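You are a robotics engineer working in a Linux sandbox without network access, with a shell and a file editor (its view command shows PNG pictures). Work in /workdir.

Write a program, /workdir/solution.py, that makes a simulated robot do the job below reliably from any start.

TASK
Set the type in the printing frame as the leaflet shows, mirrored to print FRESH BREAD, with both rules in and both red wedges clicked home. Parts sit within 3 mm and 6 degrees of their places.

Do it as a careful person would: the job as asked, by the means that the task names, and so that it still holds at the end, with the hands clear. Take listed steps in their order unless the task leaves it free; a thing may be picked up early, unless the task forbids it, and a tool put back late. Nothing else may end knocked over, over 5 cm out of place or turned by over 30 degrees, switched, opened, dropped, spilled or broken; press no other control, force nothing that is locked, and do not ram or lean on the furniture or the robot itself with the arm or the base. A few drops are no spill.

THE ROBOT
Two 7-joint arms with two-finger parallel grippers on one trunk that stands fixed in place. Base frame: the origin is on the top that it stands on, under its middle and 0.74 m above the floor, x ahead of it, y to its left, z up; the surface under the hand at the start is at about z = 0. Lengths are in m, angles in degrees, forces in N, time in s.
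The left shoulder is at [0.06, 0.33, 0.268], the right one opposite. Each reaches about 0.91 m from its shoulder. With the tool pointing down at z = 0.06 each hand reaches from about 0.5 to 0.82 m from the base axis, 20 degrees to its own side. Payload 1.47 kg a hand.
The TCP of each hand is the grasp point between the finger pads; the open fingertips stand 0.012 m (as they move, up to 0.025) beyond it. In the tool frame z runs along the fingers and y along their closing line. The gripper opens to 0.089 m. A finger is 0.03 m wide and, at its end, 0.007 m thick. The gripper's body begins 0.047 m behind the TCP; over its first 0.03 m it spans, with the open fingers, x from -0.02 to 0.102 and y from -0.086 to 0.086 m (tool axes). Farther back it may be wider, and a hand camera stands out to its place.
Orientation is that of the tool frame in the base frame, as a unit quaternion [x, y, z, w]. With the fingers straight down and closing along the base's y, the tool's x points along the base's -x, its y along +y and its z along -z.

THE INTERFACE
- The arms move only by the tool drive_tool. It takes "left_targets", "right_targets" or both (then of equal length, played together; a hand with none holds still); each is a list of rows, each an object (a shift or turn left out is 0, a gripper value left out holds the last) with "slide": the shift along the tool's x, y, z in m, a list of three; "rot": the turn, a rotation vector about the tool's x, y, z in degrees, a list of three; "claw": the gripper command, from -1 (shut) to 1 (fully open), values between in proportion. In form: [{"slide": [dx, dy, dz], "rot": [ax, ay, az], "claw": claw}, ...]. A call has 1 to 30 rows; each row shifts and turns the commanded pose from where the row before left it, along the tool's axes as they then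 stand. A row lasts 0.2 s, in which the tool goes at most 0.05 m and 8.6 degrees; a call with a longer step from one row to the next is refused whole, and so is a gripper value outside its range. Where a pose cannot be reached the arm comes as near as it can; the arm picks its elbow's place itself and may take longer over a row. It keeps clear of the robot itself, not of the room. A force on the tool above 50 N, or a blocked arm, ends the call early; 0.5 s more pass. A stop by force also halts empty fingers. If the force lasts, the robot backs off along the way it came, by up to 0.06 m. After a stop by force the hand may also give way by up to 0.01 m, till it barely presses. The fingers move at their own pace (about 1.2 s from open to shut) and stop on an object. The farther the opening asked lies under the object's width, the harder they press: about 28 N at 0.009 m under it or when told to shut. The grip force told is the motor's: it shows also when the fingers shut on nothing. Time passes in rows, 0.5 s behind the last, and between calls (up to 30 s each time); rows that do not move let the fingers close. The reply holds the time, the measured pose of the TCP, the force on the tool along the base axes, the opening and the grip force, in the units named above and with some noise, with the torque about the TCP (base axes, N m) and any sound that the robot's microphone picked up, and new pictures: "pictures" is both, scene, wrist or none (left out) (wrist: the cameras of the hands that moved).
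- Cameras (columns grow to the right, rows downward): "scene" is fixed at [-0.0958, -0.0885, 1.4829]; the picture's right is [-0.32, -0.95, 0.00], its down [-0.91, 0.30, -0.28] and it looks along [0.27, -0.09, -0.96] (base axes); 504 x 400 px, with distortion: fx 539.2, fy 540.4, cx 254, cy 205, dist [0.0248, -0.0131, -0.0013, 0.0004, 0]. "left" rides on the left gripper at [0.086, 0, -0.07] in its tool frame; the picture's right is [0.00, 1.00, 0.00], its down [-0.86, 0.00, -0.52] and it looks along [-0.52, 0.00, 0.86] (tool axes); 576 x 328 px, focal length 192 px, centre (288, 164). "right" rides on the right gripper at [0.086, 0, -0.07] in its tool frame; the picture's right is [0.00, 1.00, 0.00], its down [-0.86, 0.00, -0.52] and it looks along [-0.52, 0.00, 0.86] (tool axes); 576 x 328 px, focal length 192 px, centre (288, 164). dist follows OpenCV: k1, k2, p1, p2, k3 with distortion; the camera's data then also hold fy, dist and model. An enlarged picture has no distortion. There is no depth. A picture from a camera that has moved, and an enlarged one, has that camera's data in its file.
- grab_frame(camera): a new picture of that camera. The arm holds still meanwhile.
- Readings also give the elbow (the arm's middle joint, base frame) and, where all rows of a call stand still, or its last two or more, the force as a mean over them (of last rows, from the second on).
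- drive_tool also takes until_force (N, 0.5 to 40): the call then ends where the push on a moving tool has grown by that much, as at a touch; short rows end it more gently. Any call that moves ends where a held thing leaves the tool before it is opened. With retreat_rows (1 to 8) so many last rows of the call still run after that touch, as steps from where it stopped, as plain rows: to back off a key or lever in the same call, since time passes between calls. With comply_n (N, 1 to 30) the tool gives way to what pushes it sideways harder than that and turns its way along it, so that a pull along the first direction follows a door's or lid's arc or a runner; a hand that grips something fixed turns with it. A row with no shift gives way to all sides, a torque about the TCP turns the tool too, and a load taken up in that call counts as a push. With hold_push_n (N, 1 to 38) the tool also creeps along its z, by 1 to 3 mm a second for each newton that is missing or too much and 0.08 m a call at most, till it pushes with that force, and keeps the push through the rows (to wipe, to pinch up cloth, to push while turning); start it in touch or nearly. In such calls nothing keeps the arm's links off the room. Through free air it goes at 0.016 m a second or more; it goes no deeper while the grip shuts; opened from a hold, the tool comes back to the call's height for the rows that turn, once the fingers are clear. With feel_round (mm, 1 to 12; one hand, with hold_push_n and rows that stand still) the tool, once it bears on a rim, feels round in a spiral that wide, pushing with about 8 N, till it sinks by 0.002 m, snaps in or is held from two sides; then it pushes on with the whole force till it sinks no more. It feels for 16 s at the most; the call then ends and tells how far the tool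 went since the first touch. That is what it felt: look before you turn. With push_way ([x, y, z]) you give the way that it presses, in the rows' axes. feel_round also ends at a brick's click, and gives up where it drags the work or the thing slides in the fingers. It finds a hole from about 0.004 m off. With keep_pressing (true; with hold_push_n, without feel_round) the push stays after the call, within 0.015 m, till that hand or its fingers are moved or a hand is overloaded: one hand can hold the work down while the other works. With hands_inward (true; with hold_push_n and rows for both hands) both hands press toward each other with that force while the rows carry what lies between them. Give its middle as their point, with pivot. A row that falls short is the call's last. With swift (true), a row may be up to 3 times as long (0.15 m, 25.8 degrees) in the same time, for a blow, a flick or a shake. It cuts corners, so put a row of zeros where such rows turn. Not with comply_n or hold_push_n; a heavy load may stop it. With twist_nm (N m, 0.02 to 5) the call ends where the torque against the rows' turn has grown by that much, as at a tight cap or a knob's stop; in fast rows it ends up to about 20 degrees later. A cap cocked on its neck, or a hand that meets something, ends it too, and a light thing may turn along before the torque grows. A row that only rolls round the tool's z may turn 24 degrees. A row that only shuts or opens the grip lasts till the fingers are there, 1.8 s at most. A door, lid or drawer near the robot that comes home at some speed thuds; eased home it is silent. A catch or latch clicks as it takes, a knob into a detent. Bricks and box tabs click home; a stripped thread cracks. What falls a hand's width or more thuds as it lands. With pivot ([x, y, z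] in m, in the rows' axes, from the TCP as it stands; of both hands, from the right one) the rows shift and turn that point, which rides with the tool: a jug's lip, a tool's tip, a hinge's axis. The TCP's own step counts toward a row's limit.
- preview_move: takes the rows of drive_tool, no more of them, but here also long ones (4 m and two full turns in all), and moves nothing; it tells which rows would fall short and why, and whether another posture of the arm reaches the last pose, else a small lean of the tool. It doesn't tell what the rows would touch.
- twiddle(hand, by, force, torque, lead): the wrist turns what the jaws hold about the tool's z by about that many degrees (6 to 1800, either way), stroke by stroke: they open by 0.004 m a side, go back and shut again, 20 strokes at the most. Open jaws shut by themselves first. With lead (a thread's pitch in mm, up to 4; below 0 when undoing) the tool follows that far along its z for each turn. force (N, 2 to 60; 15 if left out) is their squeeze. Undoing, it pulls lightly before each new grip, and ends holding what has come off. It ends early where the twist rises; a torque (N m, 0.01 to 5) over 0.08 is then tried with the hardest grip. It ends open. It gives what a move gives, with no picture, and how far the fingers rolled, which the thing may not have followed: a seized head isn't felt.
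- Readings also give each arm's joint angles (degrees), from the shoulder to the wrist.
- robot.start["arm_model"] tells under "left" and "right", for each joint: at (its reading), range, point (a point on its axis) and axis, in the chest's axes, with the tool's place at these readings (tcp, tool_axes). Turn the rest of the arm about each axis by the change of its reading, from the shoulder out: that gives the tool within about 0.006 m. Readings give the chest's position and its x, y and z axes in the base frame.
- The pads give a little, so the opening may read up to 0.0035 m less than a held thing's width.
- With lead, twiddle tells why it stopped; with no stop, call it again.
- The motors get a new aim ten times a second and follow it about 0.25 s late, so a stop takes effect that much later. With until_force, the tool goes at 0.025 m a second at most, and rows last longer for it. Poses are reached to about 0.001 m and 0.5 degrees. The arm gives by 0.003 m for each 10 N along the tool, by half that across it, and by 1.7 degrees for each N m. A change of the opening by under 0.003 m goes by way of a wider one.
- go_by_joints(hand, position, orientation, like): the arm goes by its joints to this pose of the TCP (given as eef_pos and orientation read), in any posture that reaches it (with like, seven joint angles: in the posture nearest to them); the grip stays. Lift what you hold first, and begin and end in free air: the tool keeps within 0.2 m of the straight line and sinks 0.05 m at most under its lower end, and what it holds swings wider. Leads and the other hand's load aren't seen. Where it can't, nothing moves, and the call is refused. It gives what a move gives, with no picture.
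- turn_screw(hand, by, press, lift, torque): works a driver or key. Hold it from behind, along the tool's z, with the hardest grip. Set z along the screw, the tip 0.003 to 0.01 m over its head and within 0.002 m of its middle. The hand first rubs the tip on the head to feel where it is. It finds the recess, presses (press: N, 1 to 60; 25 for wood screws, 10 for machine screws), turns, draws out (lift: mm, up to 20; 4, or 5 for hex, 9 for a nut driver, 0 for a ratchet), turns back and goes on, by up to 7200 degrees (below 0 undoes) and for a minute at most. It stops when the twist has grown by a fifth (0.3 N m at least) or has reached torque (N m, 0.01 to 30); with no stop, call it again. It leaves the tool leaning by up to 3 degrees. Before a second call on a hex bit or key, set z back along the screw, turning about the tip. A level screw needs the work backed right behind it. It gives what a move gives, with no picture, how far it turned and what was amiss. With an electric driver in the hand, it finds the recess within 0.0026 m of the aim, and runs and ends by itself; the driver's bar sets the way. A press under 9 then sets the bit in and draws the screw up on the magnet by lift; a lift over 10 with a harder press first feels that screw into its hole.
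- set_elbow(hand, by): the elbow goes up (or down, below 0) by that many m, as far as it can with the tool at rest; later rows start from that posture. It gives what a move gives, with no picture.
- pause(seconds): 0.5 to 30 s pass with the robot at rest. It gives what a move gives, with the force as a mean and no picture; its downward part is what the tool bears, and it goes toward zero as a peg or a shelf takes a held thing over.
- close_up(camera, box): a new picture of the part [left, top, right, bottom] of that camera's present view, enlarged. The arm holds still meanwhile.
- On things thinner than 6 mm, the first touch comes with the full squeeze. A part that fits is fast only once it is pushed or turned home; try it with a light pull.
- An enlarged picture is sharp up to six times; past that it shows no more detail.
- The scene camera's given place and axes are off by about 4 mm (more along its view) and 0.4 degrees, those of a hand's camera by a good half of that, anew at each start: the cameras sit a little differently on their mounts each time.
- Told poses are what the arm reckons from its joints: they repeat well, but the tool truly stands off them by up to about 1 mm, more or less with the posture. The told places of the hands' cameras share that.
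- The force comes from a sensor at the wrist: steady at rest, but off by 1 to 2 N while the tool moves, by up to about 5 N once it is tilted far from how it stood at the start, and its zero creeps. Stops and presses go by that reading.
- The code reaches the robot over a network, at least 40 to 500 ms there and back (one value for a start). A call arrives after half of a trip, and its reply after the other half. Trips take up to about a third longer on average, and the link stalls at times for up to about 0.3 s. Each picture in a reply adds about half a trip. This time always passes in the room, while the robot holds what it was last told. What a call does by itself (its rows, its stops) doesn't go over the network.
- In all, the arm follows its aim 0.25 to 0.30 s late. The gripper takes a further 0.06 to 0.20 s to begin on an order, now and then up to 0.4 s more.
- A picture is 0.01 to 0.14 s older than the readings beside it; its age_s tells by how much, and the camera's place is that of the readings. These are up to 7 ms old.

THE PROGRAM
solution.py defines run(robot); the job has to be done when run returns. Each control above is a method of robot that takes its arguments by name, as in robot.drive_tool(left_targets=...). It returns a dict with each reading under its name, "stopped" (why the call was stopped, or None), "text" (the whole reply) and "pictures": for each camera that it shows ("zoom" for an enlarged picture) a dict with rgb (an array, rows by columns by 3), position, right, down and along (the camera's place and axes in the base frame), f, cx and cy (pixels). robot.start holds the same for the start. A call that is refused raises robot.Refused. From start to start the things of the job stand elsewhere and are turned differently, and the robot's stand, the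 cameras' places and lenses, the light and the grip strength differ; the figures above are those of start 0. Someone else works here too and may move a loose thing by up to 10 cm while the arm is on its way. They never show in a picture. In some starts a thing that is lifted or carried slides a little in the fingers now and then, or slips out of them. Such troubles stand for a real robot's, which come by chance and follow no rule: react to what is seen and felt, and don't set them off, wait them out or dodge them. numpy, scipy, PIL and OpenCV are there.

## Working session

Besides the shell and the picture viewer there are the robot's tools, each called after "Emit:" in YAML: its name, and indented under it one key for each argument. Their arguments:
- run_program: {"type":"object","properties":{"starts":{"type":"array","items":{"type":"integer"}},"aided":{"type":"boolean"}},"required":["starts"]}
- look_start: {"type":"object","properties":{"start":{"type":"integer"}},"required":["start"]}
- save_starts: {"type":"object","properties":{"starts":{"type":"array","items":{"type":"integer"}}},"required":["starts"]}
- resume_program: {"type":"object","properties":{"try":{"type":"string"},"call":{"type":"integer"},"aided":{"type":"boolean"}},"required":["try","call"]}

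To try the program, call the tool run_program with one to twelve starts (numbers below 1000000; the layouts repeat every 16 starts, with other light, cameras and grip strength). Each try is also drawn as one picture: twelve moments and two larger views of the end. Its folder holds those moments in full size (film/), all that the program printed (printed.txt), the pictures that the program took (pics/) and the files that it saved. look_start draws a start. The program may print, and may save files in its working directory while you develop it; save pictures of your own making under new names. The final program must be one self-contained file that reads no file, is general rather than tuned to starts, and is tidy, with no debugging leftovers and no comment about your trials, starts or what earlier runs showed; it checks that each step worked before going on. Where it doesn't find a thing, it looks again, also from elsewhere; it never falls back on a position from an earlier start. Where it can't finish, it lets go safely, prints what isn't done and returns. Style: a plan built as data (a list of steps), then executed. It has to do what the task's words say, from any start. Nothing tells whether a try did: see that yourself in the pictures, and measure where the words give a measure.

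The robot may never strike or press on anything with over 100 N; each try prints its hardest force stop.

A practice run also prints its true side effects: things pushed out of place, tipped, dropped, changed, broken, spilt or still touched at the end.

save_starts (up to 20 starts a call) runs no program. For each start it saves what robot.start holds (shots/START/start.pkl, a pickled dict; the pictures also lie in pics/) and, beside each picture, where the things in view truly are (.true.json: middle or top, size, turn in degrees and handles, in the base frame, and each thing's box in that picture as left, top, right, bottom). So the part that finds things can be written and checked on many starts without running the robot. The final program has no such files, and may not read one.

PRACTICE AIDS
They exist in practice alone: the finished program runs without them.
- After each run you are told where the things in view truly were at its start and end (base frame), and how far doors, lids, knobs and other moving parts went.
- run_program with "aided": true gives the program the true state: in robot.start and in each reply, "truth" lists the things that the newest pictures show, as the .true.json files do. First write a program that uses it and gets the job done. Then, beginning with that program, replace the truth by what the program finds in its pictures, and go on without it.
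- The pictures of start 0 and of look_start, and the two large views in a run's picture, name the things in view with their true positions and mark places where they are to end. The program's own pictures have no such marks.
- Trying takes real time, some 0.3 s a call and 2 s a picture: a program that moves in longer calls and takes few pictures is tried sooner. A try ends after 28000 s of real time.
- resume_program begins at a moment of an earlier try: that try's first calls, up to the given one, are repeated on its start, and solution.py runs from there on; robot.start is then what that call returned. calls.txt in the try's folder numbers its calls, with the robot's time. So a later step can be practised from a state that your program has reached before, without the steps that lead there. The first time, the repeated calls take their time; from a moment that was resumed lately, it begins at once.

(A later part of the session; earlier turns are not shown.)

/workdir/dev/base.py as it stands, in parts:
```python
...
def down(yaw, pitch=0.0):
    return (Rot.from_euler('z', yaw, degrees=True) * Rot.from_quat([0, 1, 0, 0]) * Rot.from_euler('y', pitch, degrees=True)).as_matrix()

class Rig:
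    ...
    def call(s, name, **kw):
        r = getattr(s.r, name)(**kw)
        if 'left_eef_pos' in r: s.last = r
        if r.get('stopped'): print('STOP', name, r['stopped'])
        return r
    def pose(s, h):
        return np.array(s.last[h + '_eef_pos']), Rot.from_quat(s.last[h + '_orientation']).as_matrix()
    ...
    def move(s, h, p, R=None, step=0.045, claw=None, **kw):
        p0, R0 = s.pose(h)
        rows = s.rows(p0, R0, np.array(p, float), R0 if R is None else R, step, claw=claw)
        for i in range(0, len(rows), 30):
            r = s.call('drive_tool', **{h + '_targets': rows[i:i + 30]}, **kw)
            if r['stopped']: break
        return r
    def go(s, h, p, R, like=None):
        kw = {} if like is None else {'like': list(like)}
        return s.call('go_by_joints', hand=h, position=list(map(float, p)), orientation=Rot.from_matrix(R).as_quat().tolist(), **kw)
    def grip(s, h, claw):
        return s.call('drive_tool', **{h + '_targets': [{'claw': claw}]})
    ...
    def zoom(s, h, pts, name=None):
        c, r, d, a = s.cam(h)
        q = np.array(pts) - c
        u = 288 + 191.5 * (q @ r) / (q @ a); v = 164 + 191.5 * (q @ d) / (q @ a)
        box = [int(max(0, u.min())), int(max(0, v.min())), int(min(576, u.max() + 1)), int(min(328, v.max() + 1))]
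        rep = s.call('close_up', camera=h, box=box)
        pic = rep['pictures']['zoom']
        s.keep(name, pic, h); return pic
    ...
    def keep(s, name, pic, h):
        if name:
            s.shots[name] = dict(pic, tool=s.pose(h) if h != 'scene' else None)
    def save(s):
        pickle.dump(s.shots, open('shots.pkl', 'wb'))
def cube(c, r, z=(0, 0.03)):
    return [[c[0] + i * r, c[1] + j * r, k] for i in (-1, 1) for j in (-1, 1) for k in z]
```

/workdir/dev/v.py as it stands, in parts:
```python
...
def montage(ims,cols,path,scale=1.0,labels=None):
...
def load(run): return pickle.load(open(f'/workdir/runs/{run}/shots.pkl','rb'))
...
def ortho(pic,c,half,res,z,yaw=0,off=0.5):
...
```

```bash
cd /workdir/dev; python3 -c "
from v import *
S=load('004_start3')
o=ortho(S['fz0'],(0.305,0.2),(0.1,0.13),0.0002,0.018)
for k in ['fq0_0','fq0_1','fq0_2','fq0_3']:
    q=ortho(S[k],(0.305,0.2),(0.1,0.13),0.0002,0.018)
    m=cv2.erode((q.max(2)>0).astype(np.uint8),np.ones((9,9)))>0
    o[m]=q[m]
o=np.clip(o*1.8,0,255).astype(np.uint8)
montage([o],1,'/tmp/m0.png',1.3)
g=o.astype(float).mean(2)
def peaks(p,c0):
    d=np.gradient(cv2.GaussianBlur(p[None],(0,0),1.0)[0])
    return [(round(c0-(i+.5)*.2,1),round(d[i],1)) for i in range(1,len(d)-1) if abs(d[i])>2 and abs(d[i])>=abs(d[i-1]) and abs(d[i])>abs(d[i+1])]
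np.set_printoptions(legacy='1.25')
print('x',peaks(g[:,750:850].mean(1),100))
for x in (67,27,-27,-67):
    r=int((100-x)/.2); print(x,peaks(g[r-10:r+10].mean(0),130))
"
```

```text
x [(96.9, 2.2), (96.3, -18.6), (95.5, 7.2), (82.5, 8.7), (81.9, -14.7), (80.9, -21.4), (77.5, 13.0), (66.9, 15.6), (51.5, 6.1), (50.9, -16.7), (49.9, -15.9), (48.5, -3.1), (47.9, 20.3), (46.5, 2.0), (14.5, -8.8), (12.5, 9.6), (11.3, 31.3), (10.5, -2.1), (-3.5, -25.6), (-4.3, 19.0), (-8.5, -19.6), (-38.1, -9.6), (-39.9, -5.1), (-41.9, 12.0), (-43.1, 28.7), (-43.9, -2.3), (-58.9, -23.8), (-59.5, 12.9), (-67.9, -5.9), (-69.9, -14.5), (-71.3, 2.2), (-72.9, 15.7), (-74.3, 29.6), (-75.1, -2.3), (-87.5, -15.6), (-88.3, 28.6), (-89.3, -2.1)]
67 [(124.1, -5.5), (121.7, 5.1), (117.3, -2.6), (116.3, -3.0), (94.5, 15.7), (75.9, -6.8), (72.7, 3.1), (-38.9, -7.0), (-83.3, -2.8), (-86.7, 5.3), (-87.9, -10.3), (-108.7, 2.3), (-109.9, 2.1), (-112.9, -2.1), (-114.3, -3.0), (-116.3, 4.2), (-117.3, 3.4), (-128.9, 12.7)]
27 [(108.9, -30.4), (108.3, 12.3), (88.9, -21.7), (87.7, -22.2), (85.9, -3.8), (83.9, 18.9), (82.3, 4.9), (79.7, 2.5), (-39.1, -9.7), (-73.9, -2.4), (-75.1, -3.1), (-76.3, -3.1), (-78.1, -13.6), (-79.9, 2.1), (-81.5, 17.0), (-82.7, 19.4), (-106.9, -10.8), (-107.7, 26.3)]
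-27 [(129.3, 2.0), (109.3, -31.3), (108.5, 20.5), (93.5, -21.3), (92.3, -18.9), (88.5, 19.2), (87.1, 4.4), (85.1, 2.8), (-77.3, -2.8), (-79.7, -3.0), (-80.7, -2.3), (-82.3, -19.8), (-83.3, 2.0), (-85.9, 17.1), (-87.1, 21.3), (-87.9, -3.6), (-106.9, -15.9), (-107.5, 26.5), (-109.3, 2.1)]
-67 [(113.9, -2.3), (110.1, 2.4), (109.3, -31.3), (108.7, 15.9), (78.3, 3.3), (77.5, -25.1), (76.3, -18.3), (73.1, 10.5), (70.9, 2.5), (-78.7, -2.5), (-82.7, -10.9), (-84.9, 2.8), (-86.3, 17.6), (-87.7, 24.1), (-88.3, -4.3), (-106.7, -15.3), (-107.3, 31.0)]
```

View /tmp/m0.png

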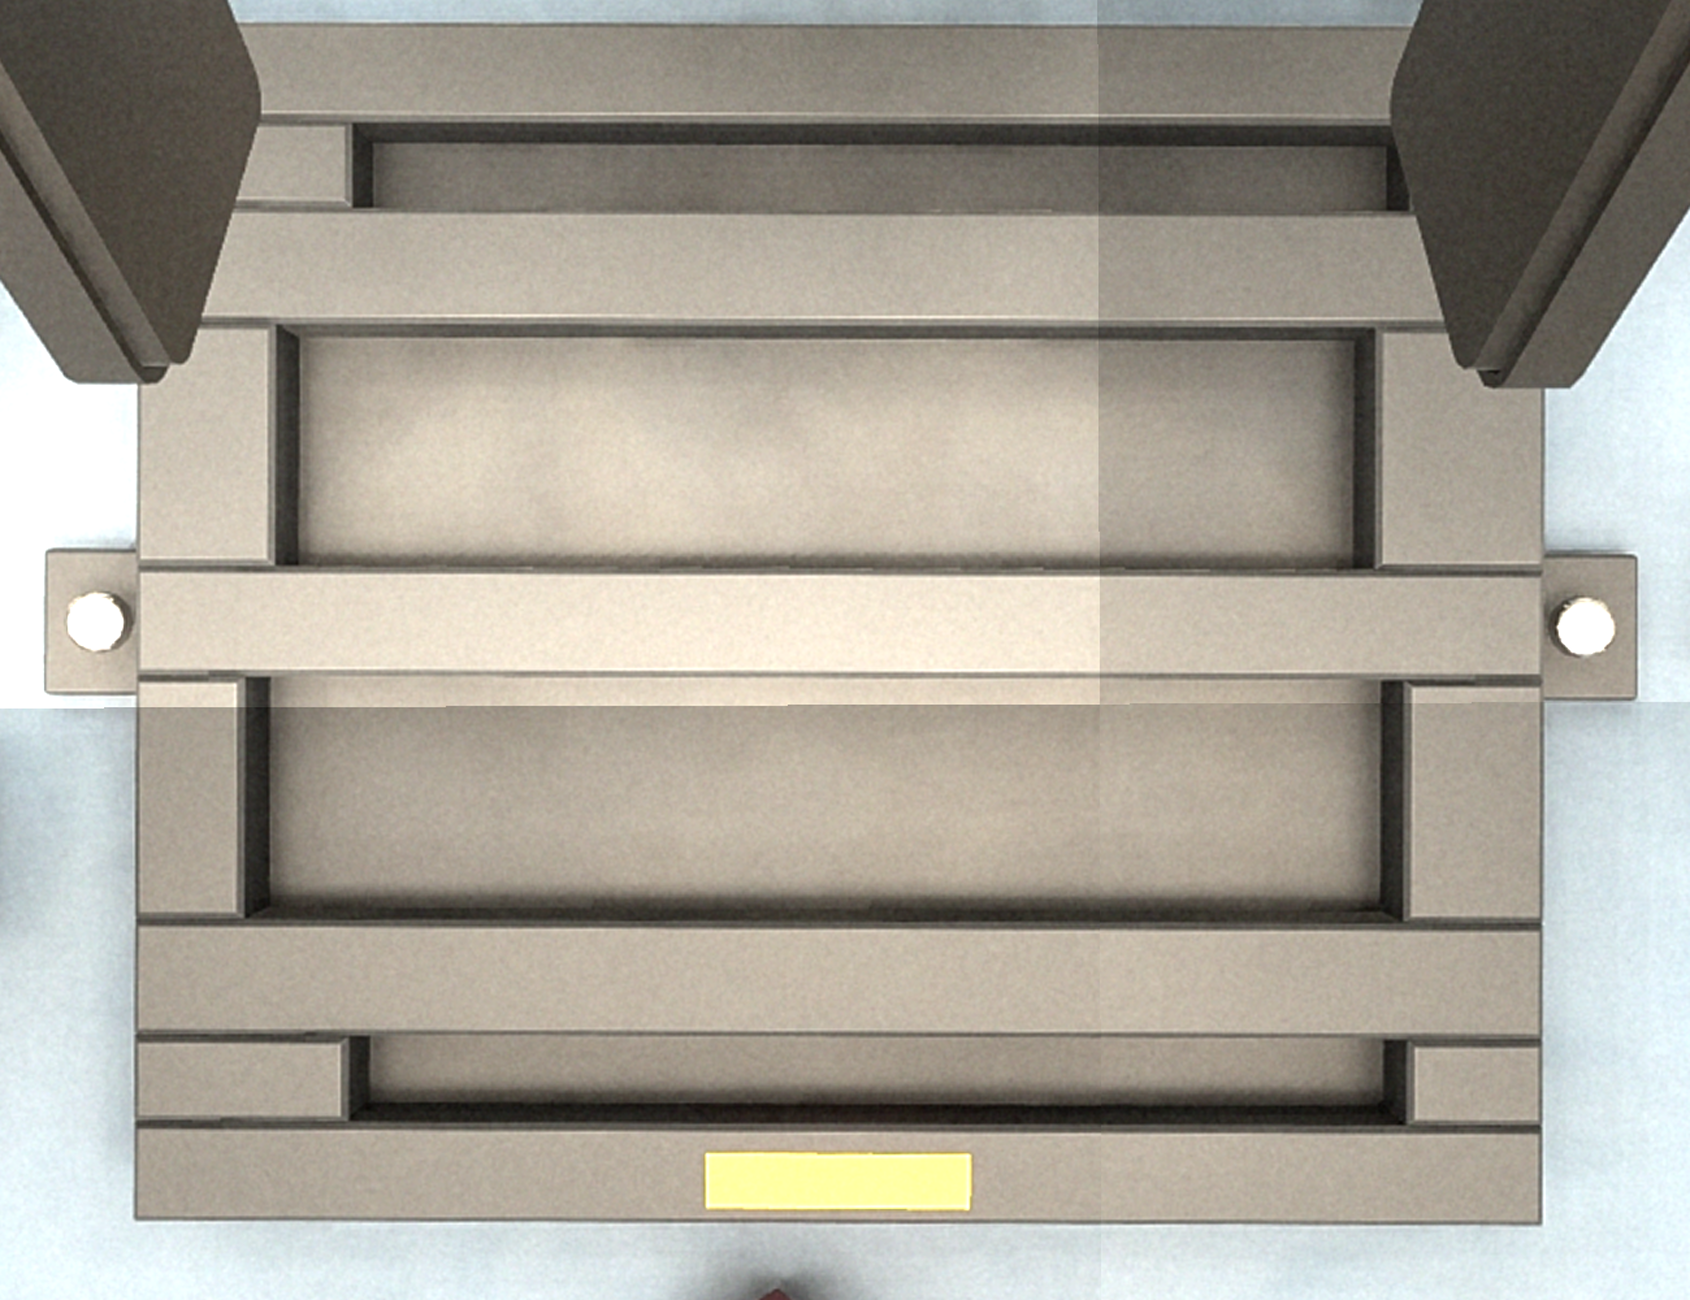

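```bash
cd /workdir; cat > dev/e2.py <<'EOF'
def short(t): return ' | '.join(l for l in t.split('\n') if not l.startswith(('left_','right_','chest','clock')))
def run(robot):
    g = Rig(robot)
    h='left'
    # fingertip reach
    P=[0.2,0.1]
    R=down(90)
    print(short(g.go(h,[0.16,0.18,0.15],R)['text']))
    g.move(h,[0.12,0.06,0.15],R)
    g.move(h,[0.2,0.3,0.2],R)
    g.move(h,[0.26,0.28,0.15],down(0))
    for claw in (1,0.3,0.05,-0.2,-0.5,-0.75,-1):
        g.move(h,[0.26,0.28,0.045],down(0))
        r=g.grip(h,claw); w=r[h+'_grip_width']
        r=g.move(h,[0.26,0.28,0.0],down(0),step=0.002,until_force=3)
        r2=g.call('pause',seconds=0.5)
        print(claw,w,r[h+'_eef_pos'],r[h+'_contact_force'],r2[h+'_eef_pos'],r2[h+'_contact_force'],r['clock'],short(r['text']))
        g.zoom(h,[g.pose(h)[0]+[i*0.02,j*0.06,k] for i in (-1,1) for j in (-1,1) for k in (-0.025,0.02)],'t%s'%claw)
    print(r['text']); print([k for k in r])
    g.move(h,[0.26,0.28,0.15],down(0)); g.grip(h,0.1)
    for p,yaw in (([0.166,0.317,0.04],157),([0.166,0.317,0.04],-23),([0.077,0.176,0.04],167),([0.123,-0.235,0.04],-64)):
        p0,R0=g.pose(h); R1=down(yaw)
        rows=[{'slide':(R0.T@(np.array(p)+[0,0,0.08]-p0)).tolist(),'rot':np.degrees(Rot.from_matrix(R0.T@R1).as_rotvec()).tolist()},{'slide':[0,0,0.08]}]
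        r=robot.preview_move(left_targets=rows)
        print(p,yaw,{k:v for k,v in r.items() if not k.startswith(('left_','right_','chest'))})
    g.save()
EOF
cat dev/base.py dev/e2.py > solution.py
```

```text
(no output)
```

Emit:
run_program:
  starts: [7]

```text
start 7: the program ran to its end; ended at 68 s after 48 calls; force stops 0; side effects: none; picture: runs/005_start7/film.png
truly, at the start (base frame, m): letter f block middle [0.42, -0.403, 0.016], turned -3.0 degrees; letter r block middle [0.324, -0.301, 0.016], turned -66.0 degrees; letter e block middle [0.123, -0.235, 0.012], turned -64.0 degrees; letter s block middle [0.448, 0.142, 0.012], turned -51.0 degrees; letter h block middle [0.455, -0.09, 0.012], turned 9.0 degrees; letter b block middle [0.262, -0.309, 0.016], turned 15.0 degrees; letter r block middle [0.111, -0.054, 0.012], turned -63.0 degrees; letter e block middle [0.405, 0.413, 0.016], turned 47.0 degrees; letter a block middle [0.166, 0.317, 0.012], turned 157.0 degrees; letter d block middle [0.077, 0.176, 0.012], turned 167.0 degrees; line rule middle [0.226, 0.159, 0.012], turned 3.0 degrees; line rule middle [0.323, -0.166, 0.012], turned -174.0 degrees; locking wedge middle [0.431, -0.492, 0.011], turned -24.0 degrees; locking wedge middle [0.489, -0.007, 0.011], turned 154.0 degrees; leaflet middle [0.663, -0.019, 0.133], turned -91.0 degrees; type tray middle [0.362, -0.318, 0.006], turned -90.0 degrees
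truly, at the end (base frame, m): letter f block middle [0.42, -0.403, 0.016], turned -3.0 degrees; letter r block middle [0.324, -0.301, 0.016], turned -66.0 degrees; letter e block middle [0.123, -0.235, 0.012], turned -64.0 degrees; letter s block middle [0.448, 0.142, 0.012], turned -51.0 degrees; letter h block middle [0.455, -0.09, 0.012], turned 9.0 degrees; letter b block middle [0.262, -0.309, 0.016], turned 15.0 degrees; letter r block middle [0.111, -0.054, 0.012], turned -63.0 degrees; letter e block middle [0.405, 0.414, 0.016], turned 47.0 degrees; letter a block middle [0.166, 0.317, 0.012], turned 157.0 degrees; letter d block middle [0.077, 0.176, 0.012], turned 167.0 degrees; line rule middle [0.226, 0.159, 0.012], turned 3.0 degrees; line rule middle [0.323, -0.166, 0.012], turned -174.0 degrees; locking wedge middle [0.431, -0.492, 0.011], turned -24.0 degrees; locking wedge middle [0.489, -0.007, 0.011], turned 154.0 degrees; letter k block middle [0.38, 0.296, 0.016], turned -83.0 degrees; type tray middle [0.374, 0.368, 0.006], turned -85.0 degrees
as asked; the commanded pose now lies on the row's line, as far along as the tool got
['stopped', 'text', 'clock', 'left_eef_pos', 'left_orientation', 'left_contact_force', 'left_torque', 'left_grip_width', 'left_gripper_force', 'left_joint angles', 'left_elbow', 'right_eef_pos', 'right_orientation', 'right_contact_force', 'right_torque', 'right_grip_width', 'right_gripper_force', 'right_joint angles', 'right_elbow', "left joints allow a turn about the tool's z of", 'chest position', 'chest axes', 'stopped in row 7 (left hand)', 'pictures']
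[0.166, 0.317, 0.04] 157 {'stopped': None, 'text': "left hand would fall short: row 1, 2 (row 1: the arm would meet the robot's body; short by 0.016 m and 24.0 degrees; no clear posture reaches the last pose from here; it does with the tool turned by [6.0, 14.0, 0.0] degrees about the base axes)", 'left hand would fall short': "row 1, 2 (row 1: the arm would meet the robot's body; short by 0.016 m and 24.0 degrees; no clear posture reaches the last pose from here; it does with the tool turned by [6.0, 14.0, 0.0] degrees about the base axes)", 'pictures': {}}
[0.166, 0.317, 0.04] -23 {'stopped': None, 'text': "left hand would fall short: row 1, 2 (row 1: the arm would meet the robot's body; short by 0.066 m and 15.0 degrees; no clear posture reaches the last pose from here)", 'left hand would fall short': "row 1, 2 (row 1: the arm would meet the robot's body; short by 0.066 m and 15.0 degrees; no clear posture reaches the last pose from here)", 'pictures': {}}
[0.077, 0.176, 0.04] 167 {'stopped': None, 'text': 'left hand would fall short: row 2 (row 2: joint 2, 4 at its end (1 is at the shoulder); short by 0.036 m and 0.0 degrees; another posture of the arm reaches the last pose)', 'left hand would fall short': 'row 2 (row 2: joint 2, 4 at its end (1 is at the shoulder); short by 0.036 m and 0.0 degrees; another posture of the arm reaches the last pose)', 'pictures': {}}
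[0.123, -0.235, 0.04] -64 {'stopped': None, 'text': 'left hand would fall short: row 1, 2 (row 1: the arm would meet the other arm; short by 0.009 m and 1.0 degrees; no clear posture reaches the last pose from here; it does with the tool turned by [-7.0, 13.0, 0.0] degrees about the base axes)', 'left hand would fall short': 'row 1, 2 (row 1: the arm would meet the other arm; short by 0.009 m and 1.0 degrees; no clear posture reaches the last pose from here; it does with the tool turned by [-7.0, 13.0, 0.0] degrees about the base axes)', 'pictures': {}}
```

```bash
cd /workdir; grep -v '^STOP' runs/005_start7/printed.txt | head -30 | cut -c1-420; cd dev; python3 -c "
from v import *
S=load('005_start7')
montage([S[k]['rgb'] for k in S],3,'/tmp/m1.png')
"
```

```text
1 0.0888 [0.2528, 0.2807, 0.023] [-0.3, -0.1, 0.6] [0.2523, 0.2803, 0.0233] [0.5, -0.4, 0.6] 30.3 left joints allow a turn about the tool's z of: [60.0, -310.0] | stopped in row 3 (left hand): the force on the tool changed by as much as was asked; the commanded pose now lies on the row's line, as far along as the tool got
0.3 0.058 [0.26, 0.2806, 0.0322] [0.1, -0.6, 0.6] [0.2599, 0.2806, 0.0322] [0.2, -0.2, 0.3] 36.2 left joints allow a turn about the tool's z of: [50.0, -330.0] | stopped in row 9 (left hand): the force on the tool changed by as much as was asked; the commanded pose now lies on the row's line, as far along as the tool got
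0.05 0.0468 [0.2605, 0.2798, 0.0342] [0.1, -0.4, 0.3] [0.2603, 0.2798, 0.0342] [-0.1, -0.4, 0.0] 41.7 left joints allow a turn about the tool's z of: [50.0, -330.0] | stopped in row 8 (left hand): the force on the tool changed by as much as was asked; the commanded pose now lies on the row's line, as far along as the tool got
-0.2 0.036 [0.2606, 0.2797, 0.0354] [0.0, -0.3, 0.2] [0.2604, 0.2796, 0.0354] [0.0, -0.3, 0.2] 47.0 left joints allow a turn about the tool's z of: [50.0, -330.0] | stopped in row 7 (left hand): the force on the tool changed by as much as was asked; the commanded pose now lies on the row's line, as far along as the tool got
-0.5 0.022 [0.2598, 0.2803, 0.036] [0.3, -0.5, 0.5] [0.2597, 0.2802, 0.036] [0.2, -0.5, 0.4] 52.2 left joints allow a turn about the tool's z of: [50.0, -350.0] | stopped in row 6 (left hand): the force on the tool changed by as much as was asked; the commanded pose now lies on the row's line, as far along as the tool got
-0.75 0.0108 [0.2602, 0.2802, 0.036] [0.2, -0.4, 0.3] [0.2601, 0.2802, 0.036] [-0.1, -0.3, 0.0] 57.5 left joints allow a turn about the tool's z of: [50.0, -350.0] | stopped in row 7 (left hand): the force on the tool changed by as much as was asked; the commanded pose now lies on the row's line, as far along as the tool got
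-1 0.0 [0.26, 0.2802, 0.0352] [-0.1, -0.5, 0.7] [0.2599, 0.2802, 0.0352] [0.2, -0.4, 0.5] 63.0 left joints allow a turn about the tool's z of: [50.0, -330.0] | stopped in row 7 (left hand): the force on the tool changed by as much as was asked; the commanded pose now lies on the row's line, as far along as the tool got
clock: 63.0
left_eef_pos: [0.26, 0.2802, 0.0352]
left_orientation: [0.003, 1.0, 0.0, 0.0]
left_contact_force: [-0.1, -0.5, 0.7]
left_torque: [0.05, -0.02, 0.0]
left_grip_width: 0.0
left_gripper_force: 20.8
left_joint angles: [54.6, -43.6, -62.2, 177.3, -59.8, 44.9, -129.1]
left_elbow: [-0.009, 0.5071, 0.497]
right_eef_pos: [0.431, -0.3436, 0.3063]
right_orientation: [0.0, 1.0, 0.0, 0.001]
right_contact_force: [-0.2, 0.3, 0.1]
right_torque: [-0.05, -0.04, -0.01]
right_grip_width: 0.0888
right_gripper_force: 0.1
right_joint angles: [62.0, -36.3, -48.6, 123.5, -26.6, 83.2, -157.0]
right_elbow: [0.026, -0.477, 0.5249]
left joints allow a turn about the tool's z of: [50.0, -330.0]
chest position: [0.0001, -0.0002, 0.2683]
chest axes: [[1.0, 0.0, 0.0], [0.0, 1.0, 0.0], [0.0, 0.0, 1.0]]
stopped in row 7 (left hand): the force on the tool changed by as much as was asked; the commanded pose now lies on the row's line, as far along as the tool got
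['stopped', 'text', 'clock', 'left_eef_pos', 'left_orientation', 'left_contact_force', 'left_torque', 'left_grip_width', 'left_gripper_force', 'left_joint angles', 'left_elbow', 'right_eef_pos', 'right_orientation', 'right_contact_force', 'right_torque', 'right_grip_width', 'right_gripper_force', 'right_joint angles', 'right_elbow', "left joints allow a turn about the tool's z of", 'chest position', 'chest axes', 'st
```

View /tmp/m1.png

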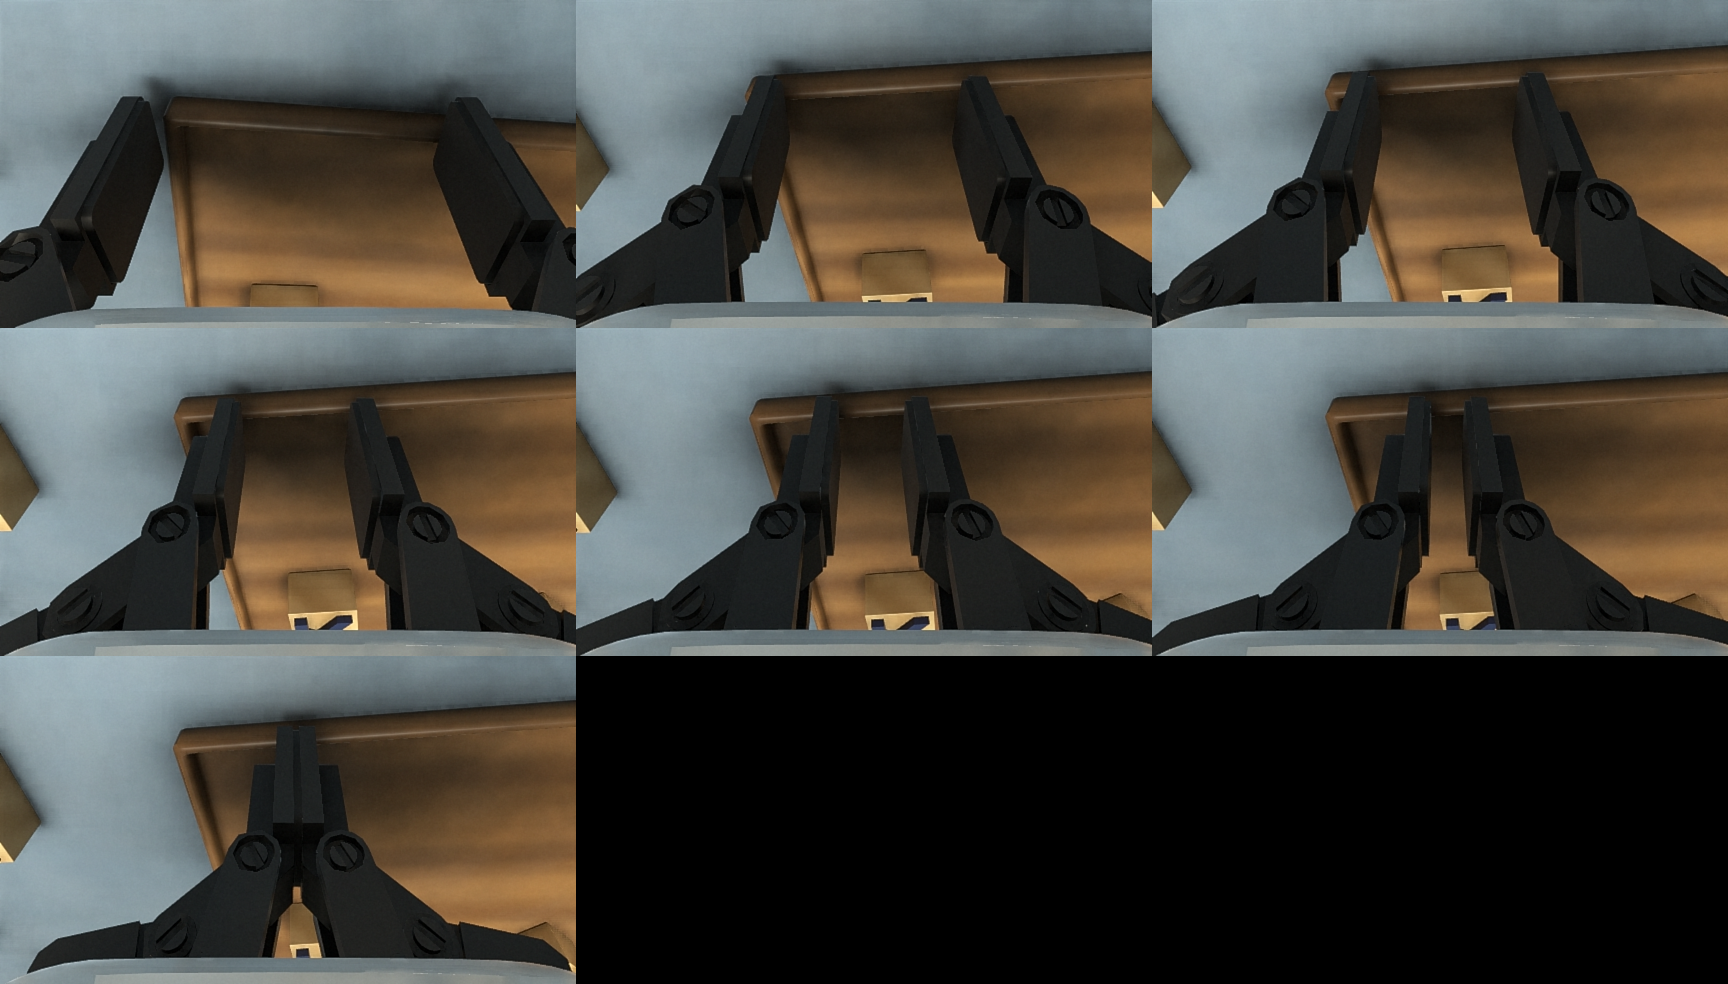

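```bash
cd /workdir; cat > dev/e3.py <<'EOF'
import re
def wrap(a): return (a+180)%360-180
SH={'left':np.array([0.06,0.33]),'right':np.array([0.06,-0.33])}
def polar(h,p,R):
    d=p[:2]-SH[h]; az=np.degrees(np.arctan2(d[1],d[0]))
    yaw=np.degrees(np.arctan2(-R[0,1],R[1,1]))
    return az,np.hypot(*d),wrap(yaw-az-180)
def swing(g,h,az,r,z,rel,pitch=0,pitch0=0):
    p0,R0=g.pose(h); a0,r0,rel0=polar(h,p0,R0)
    rows=[]; n=12
    for k in range(1,n+1):
        t=k/n; a=a0+(az-a0)*t; rr=r0+(r-r0)*t
        p=np.r_[SH[h]+rr*np.array([np.cos(np.radians(a)),np.sin(np.radians(a))]),p0[2]+(z-p0[2])*(1.0 if k==1 else 0)]
        R=down(a+180+rel0+(rel-rel0)*t,pitch0+(pitch-pitch0)*t)
        rows+=g.rows(p0,R0,p,R); p0,R0=p,R
    for i in range(0,len(rows),30):
        rep=g.call('drive_tool',**{h+'_targets':rows[i:i+30]})
    return rep
def run(robot):
    g = Rig(robot)
    swing(g,'right',-60,0.35,0.32,0)
    h='left'
    g.grip(h,0.1)
    for az in (-90,-30,60,110):
        rep=swing(g,h,az,0.3,0.16 if az!=-90 else 0.16,0)
        print('az',az,rep['left_eef_pos'],rep['left_joint angles'])
        for r in (0.105,0.13,0.16,0.19,0.22):
            line=[]
            for rel in (-90,-45,-20,0,20,45,90):
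                res=''
                for lean in (0,12,24):
                    p=np.r_[SH[h]+r*np.array([np.cos(np.radians(az)),np.sin(np.radians(az))]),0.032]
                    p0,R0=g.pose(h); R1=down(az+180+rel,-lean)
                    rows=[{'slide':(R0.T@(p-R1[:,2]*0.06-p0)).tolist(),'rot':np.degrees(Rot.from_matrix(R0.T@R1).as_rotvec()).tolist()},{'slide':[0,0,0.06]}]
                    t=robot.preview_move(left_targets=rows)['text']
                    if 'short' not in t or 'would fall short' not in t: c='+'; ok=t
                    else:
                        c='j' if 'at its end' in t else 'b' if 'body' in t else 'o' if 'other arm' in t else '?'
                        if c=='?': print(t)
                        if 'another posture' in t: c=c.upper()
                    res+=c
                line.append(res)
            print(r,' '.join(line))
    print(ok, down(180,-20)[:,2])
EOF
cat dev/base.py dev/e3.py > solution.py
```

```text
(no output)
```

Emit:
run_program:
  starts: [7]

```text
start 7: the program ran to its end; ended at 58 s after 426 calls; force stops 0; side effects: none; picture: runs/006_start7/film.png
truly, at the start (base frame, m): letter f block middle [0.42, -0.403, 0.016], turned -3.0 degrees; letter r block middle [0.324, -0.301, 0.016], turned -66.0 degrees; letter e block middle [0.123, -0.235, 0.012], turned -64.0 degrees; letter s block middle [0.448, 0.142, 0.012], turned -51.0 degrees; letter h block middle [0.455, -0.09, 0.012], turned 9.0 degrees; letter b block middle [0.262, -0.309, 0.016], turned 15.0 degrees; letter r block middle [0.111, -0.054, 0.012], turned -63.0 degrees; letter e block middle [0.405, 0.413, 0.016], turned 47.0 degrees; letter a block middle [0.166, 0.317, 0.012], turned 157.0 degrees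; letter d block middle [0.077, 0.176, 0.012], turned 167.0 degrees; line rule middle [0.226, 0.159, 0.012], turned 3.0 degrees; line rule middle [0.323, -0.166, 0.012], turned -174.0 degrees; locking wedge middle [0.431, -0.492, 0.011], turned -24.0 degrees; locking wedge middle [0.489, -0.007, 0.011], turned 154.0 degrees; leaflet middle [0.663, -0.019, 0.133], turned -91.0 degrees; type tray middle [0.362, -0.318, 0.006], turned -90.0 degrees
truly, at the end (base frame, m): letter f block middle [0.42, -0.403, 0.016], turned -3.0 degrees; letter r block middle [0.324, -0.301, 0.016], turned -66.0 degrees; letter e block middle [0.123, -0.235, 0.012], turned -64.0 degrees; letter s block middle [0.448, 0.142, 0.012], turned -51.0 degrees; letter h block middle [0.455, -0.09, 0.012], turned 9.0 degrees; letter b block middle [0.262, -0.309, 0.016], turned 15.0 degrees; letter r block middle [0.111, -0.054, 0.012], turned -63.0 degrees; letter e block middle [0.405, 0.413, 0.016], turned 47.0 degrees; letter a block middle [0.166, 0.317, 0.012], turned 157.0 degrees; letter d block middle [0.077, 0.176, 0.012], turned 167.0 degrees; line rule middle [0.226, 0.159, 0.012], turned 3.0 degrees; line rule middle [0.323, -0.166, 0.012], turned -174.0 degrees; locking wedge middle [0.431, -0.492, 0.011], turned -24.0 degrees; locking wedge middle [0.489, -0.007, 0.011], turned 154.0 degrees; type tray middle [0.362, -0.318, 0.006], turned -90.0 degrees; letter p block middle [0.362, -0.246, 0.016], turned -173.0 degrees
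az -90 [0.0599, 0.0309, 0.1593] [47.5, -38.7, 41.5, 154.9, 28.5, 59.1, -23.2]
0.105 bbb jjB jJ+ jJ+ jJ+ jJ+ jbb
0.13 jbb JBB J++ J++ J++ Jb+ jjb
0.16 BBB JBB J+B J++ J++ J++ JB+
0.19 BBB +BB +bb +++ B++ B++ B++
0.22 BBB Bbb bbb +++ +++ +++ +++
az -30 [0.3211, 0.1787, 0.1592] [9.0, -30.1, 20.7, 155.1, 12.9, 54.5, -10.9]
0.105 bbb jbb jj+ jj+ jjb jbb bbb
0.13 bbb JB+ J++ J++ J++ JB+ bbb
0.16 JJ+ J++ J++ J++ J++ J++ JB+
0.19 +++ +++ +++ +++ +++ +++ +++
0.22 +++ +++ +++ +++ +++ +++ +++
az 60 [0.208, 0.5886, 0.1625] [-46.9, -30.9, -13.3, 156.1, -8.3, 54.0, 6.7]
0.105 bbb jbb jj+ jj+ jj+ jj+ bbb
0.13 bbb J++ J++ J++ J++ JB+ bbb
0.16 JJ+ J++ J++ J++ J++ J++ JB+
0.19 +++ +++ +++ +++ +++ +++ +++
0.22 +++ +++ +++ +++ +++ +++ +++
az 110 [-0.0419, 0.6122, 0.1607] [-79.1, -33.4, -30.0, 155.2, -19.6, 56.2, 16.4]
0.105 jbb jJ+ jJ+ jJ+ jJ+ jbb jbb
0.13 jbb J++ J++ J++ J++ JB+ jbb
0.16 JJ+ J++ J++ J++ J++ J++ JB+
0.19 +++ +++ +++ +++ +++ +++ +++
0.22 +++ +++ +++ +++ +++ +++ +++
every row is in reach [-3.42020143e-01  4.18853874e-17 -9.39692621e-01]
```

```bash
cd /workdir; cat > dev/e4.py <<'EOF'
def wrap(a): return (a+180)%360-180
SH={'left':np.array([0.06,0.33]),'right':np.array([0.06,-0.33])}
SG={'left':1,'right':-1}
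def polar(g,h):
    p,R=g.pose(h)
    d=p[:2]-SH[h]; az=np.degrees(np.arctan2(d[1],d[0]))
    yaw=np.degrees(np.arctan2(-R[0,1],R[1,1]))
    q7=SG[h]*g.last[h+'_joint angles'][6]
    return az,np.hypot(*d),q7+wrap(yaw-az-180-q7)
def swing(g,h,az,r,z,rel,pitch=0,pitch0=0):
    p0,R0=g.pose(h); a0,r0,rel0=polar(g,h)
    rows=[]; n=8
    if abs(p0[2]-z)>0.005:
        p=np.r_[p0[:2],z]; rows+=g.rows(p0,R0,p,R0); p0=p
    for k in range(1,n+1):
        t=k/n; a=a0+(az-a0)*t; rr=r0+(r-r0)*t
        p=np.r_[SH[h]+rr*np.array([np.cos(np.radians(a)),np.sin(np.radians(a))]),z]
        R=down(a+180+rel0+(rel-rel0)*t,pitch0+(pitch-pitch0)*t)
        rows+=g.rows(p0,R0,p,R); p0,R0=p,R
    for i in range(0,len(rows),30):
        rep=g.call('drive_tool',**{h+'_targets':rows[i:i+30]})
    e=np.linalg.norm(g.pose(h)[0]-p)
    if e>0.004: print('short',h,az,e)
    return rep
def run(robot):
    g = Rig(robot)
    things={}; done=set()
    def note(r):
        for t in r.get('truth') or []: things[(t['name'],tuple(t['centre']))]=t
    note(robot.start)
    def view(h,az,r,name,p0=15):
        swing(g,h,SG[h]*az,r,0.32,0,15,p0)
        rep=g.call('grab_frame',camera=h); note(rep); pic=rep['pictures'][h]; g.keep(name,pic,h)
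        for k,t in list(things.items()):
            if k in done or not any(w in t['name'] for w in('block','wedge','rule')): continue
            c=np.array(t['centre']); q=c-pic['position']
            u=288+191.5*(q@pic['right'])/(q@pic['along']); v=164+191.5*(q@pic['down'])/(q@pic['along'])
            if 20<v<290 and abs(u-288)<200 and np.hypot(*q[:2])<0.36 and (v<165 or abs(u-288)<55):
                done.add(k); g.zoom(h,cube(c,0.1 if 'rule' in t['name'] else 0.04),'z|%s|%s'%k)
    order=sorted(SH,key=lambda h:-abs(g.pose(h)[0][1]))
    for h in order: view(h,50,0.36,'s_%s_out'%h,0)
    for h in SH:
        view(h,0,0.38,'s_%s_mid'%h)
        view(h,-50,0.38,'s_%s_in'%h)
        swing(g,h,SG[h]*40,0.36,0.32,0,15,15)
    g.shots['truth']=list(things.values())
    g.save()
EOF
cat dev/base.py dev/e4.py > solution.py
```

```text
(no output)
```

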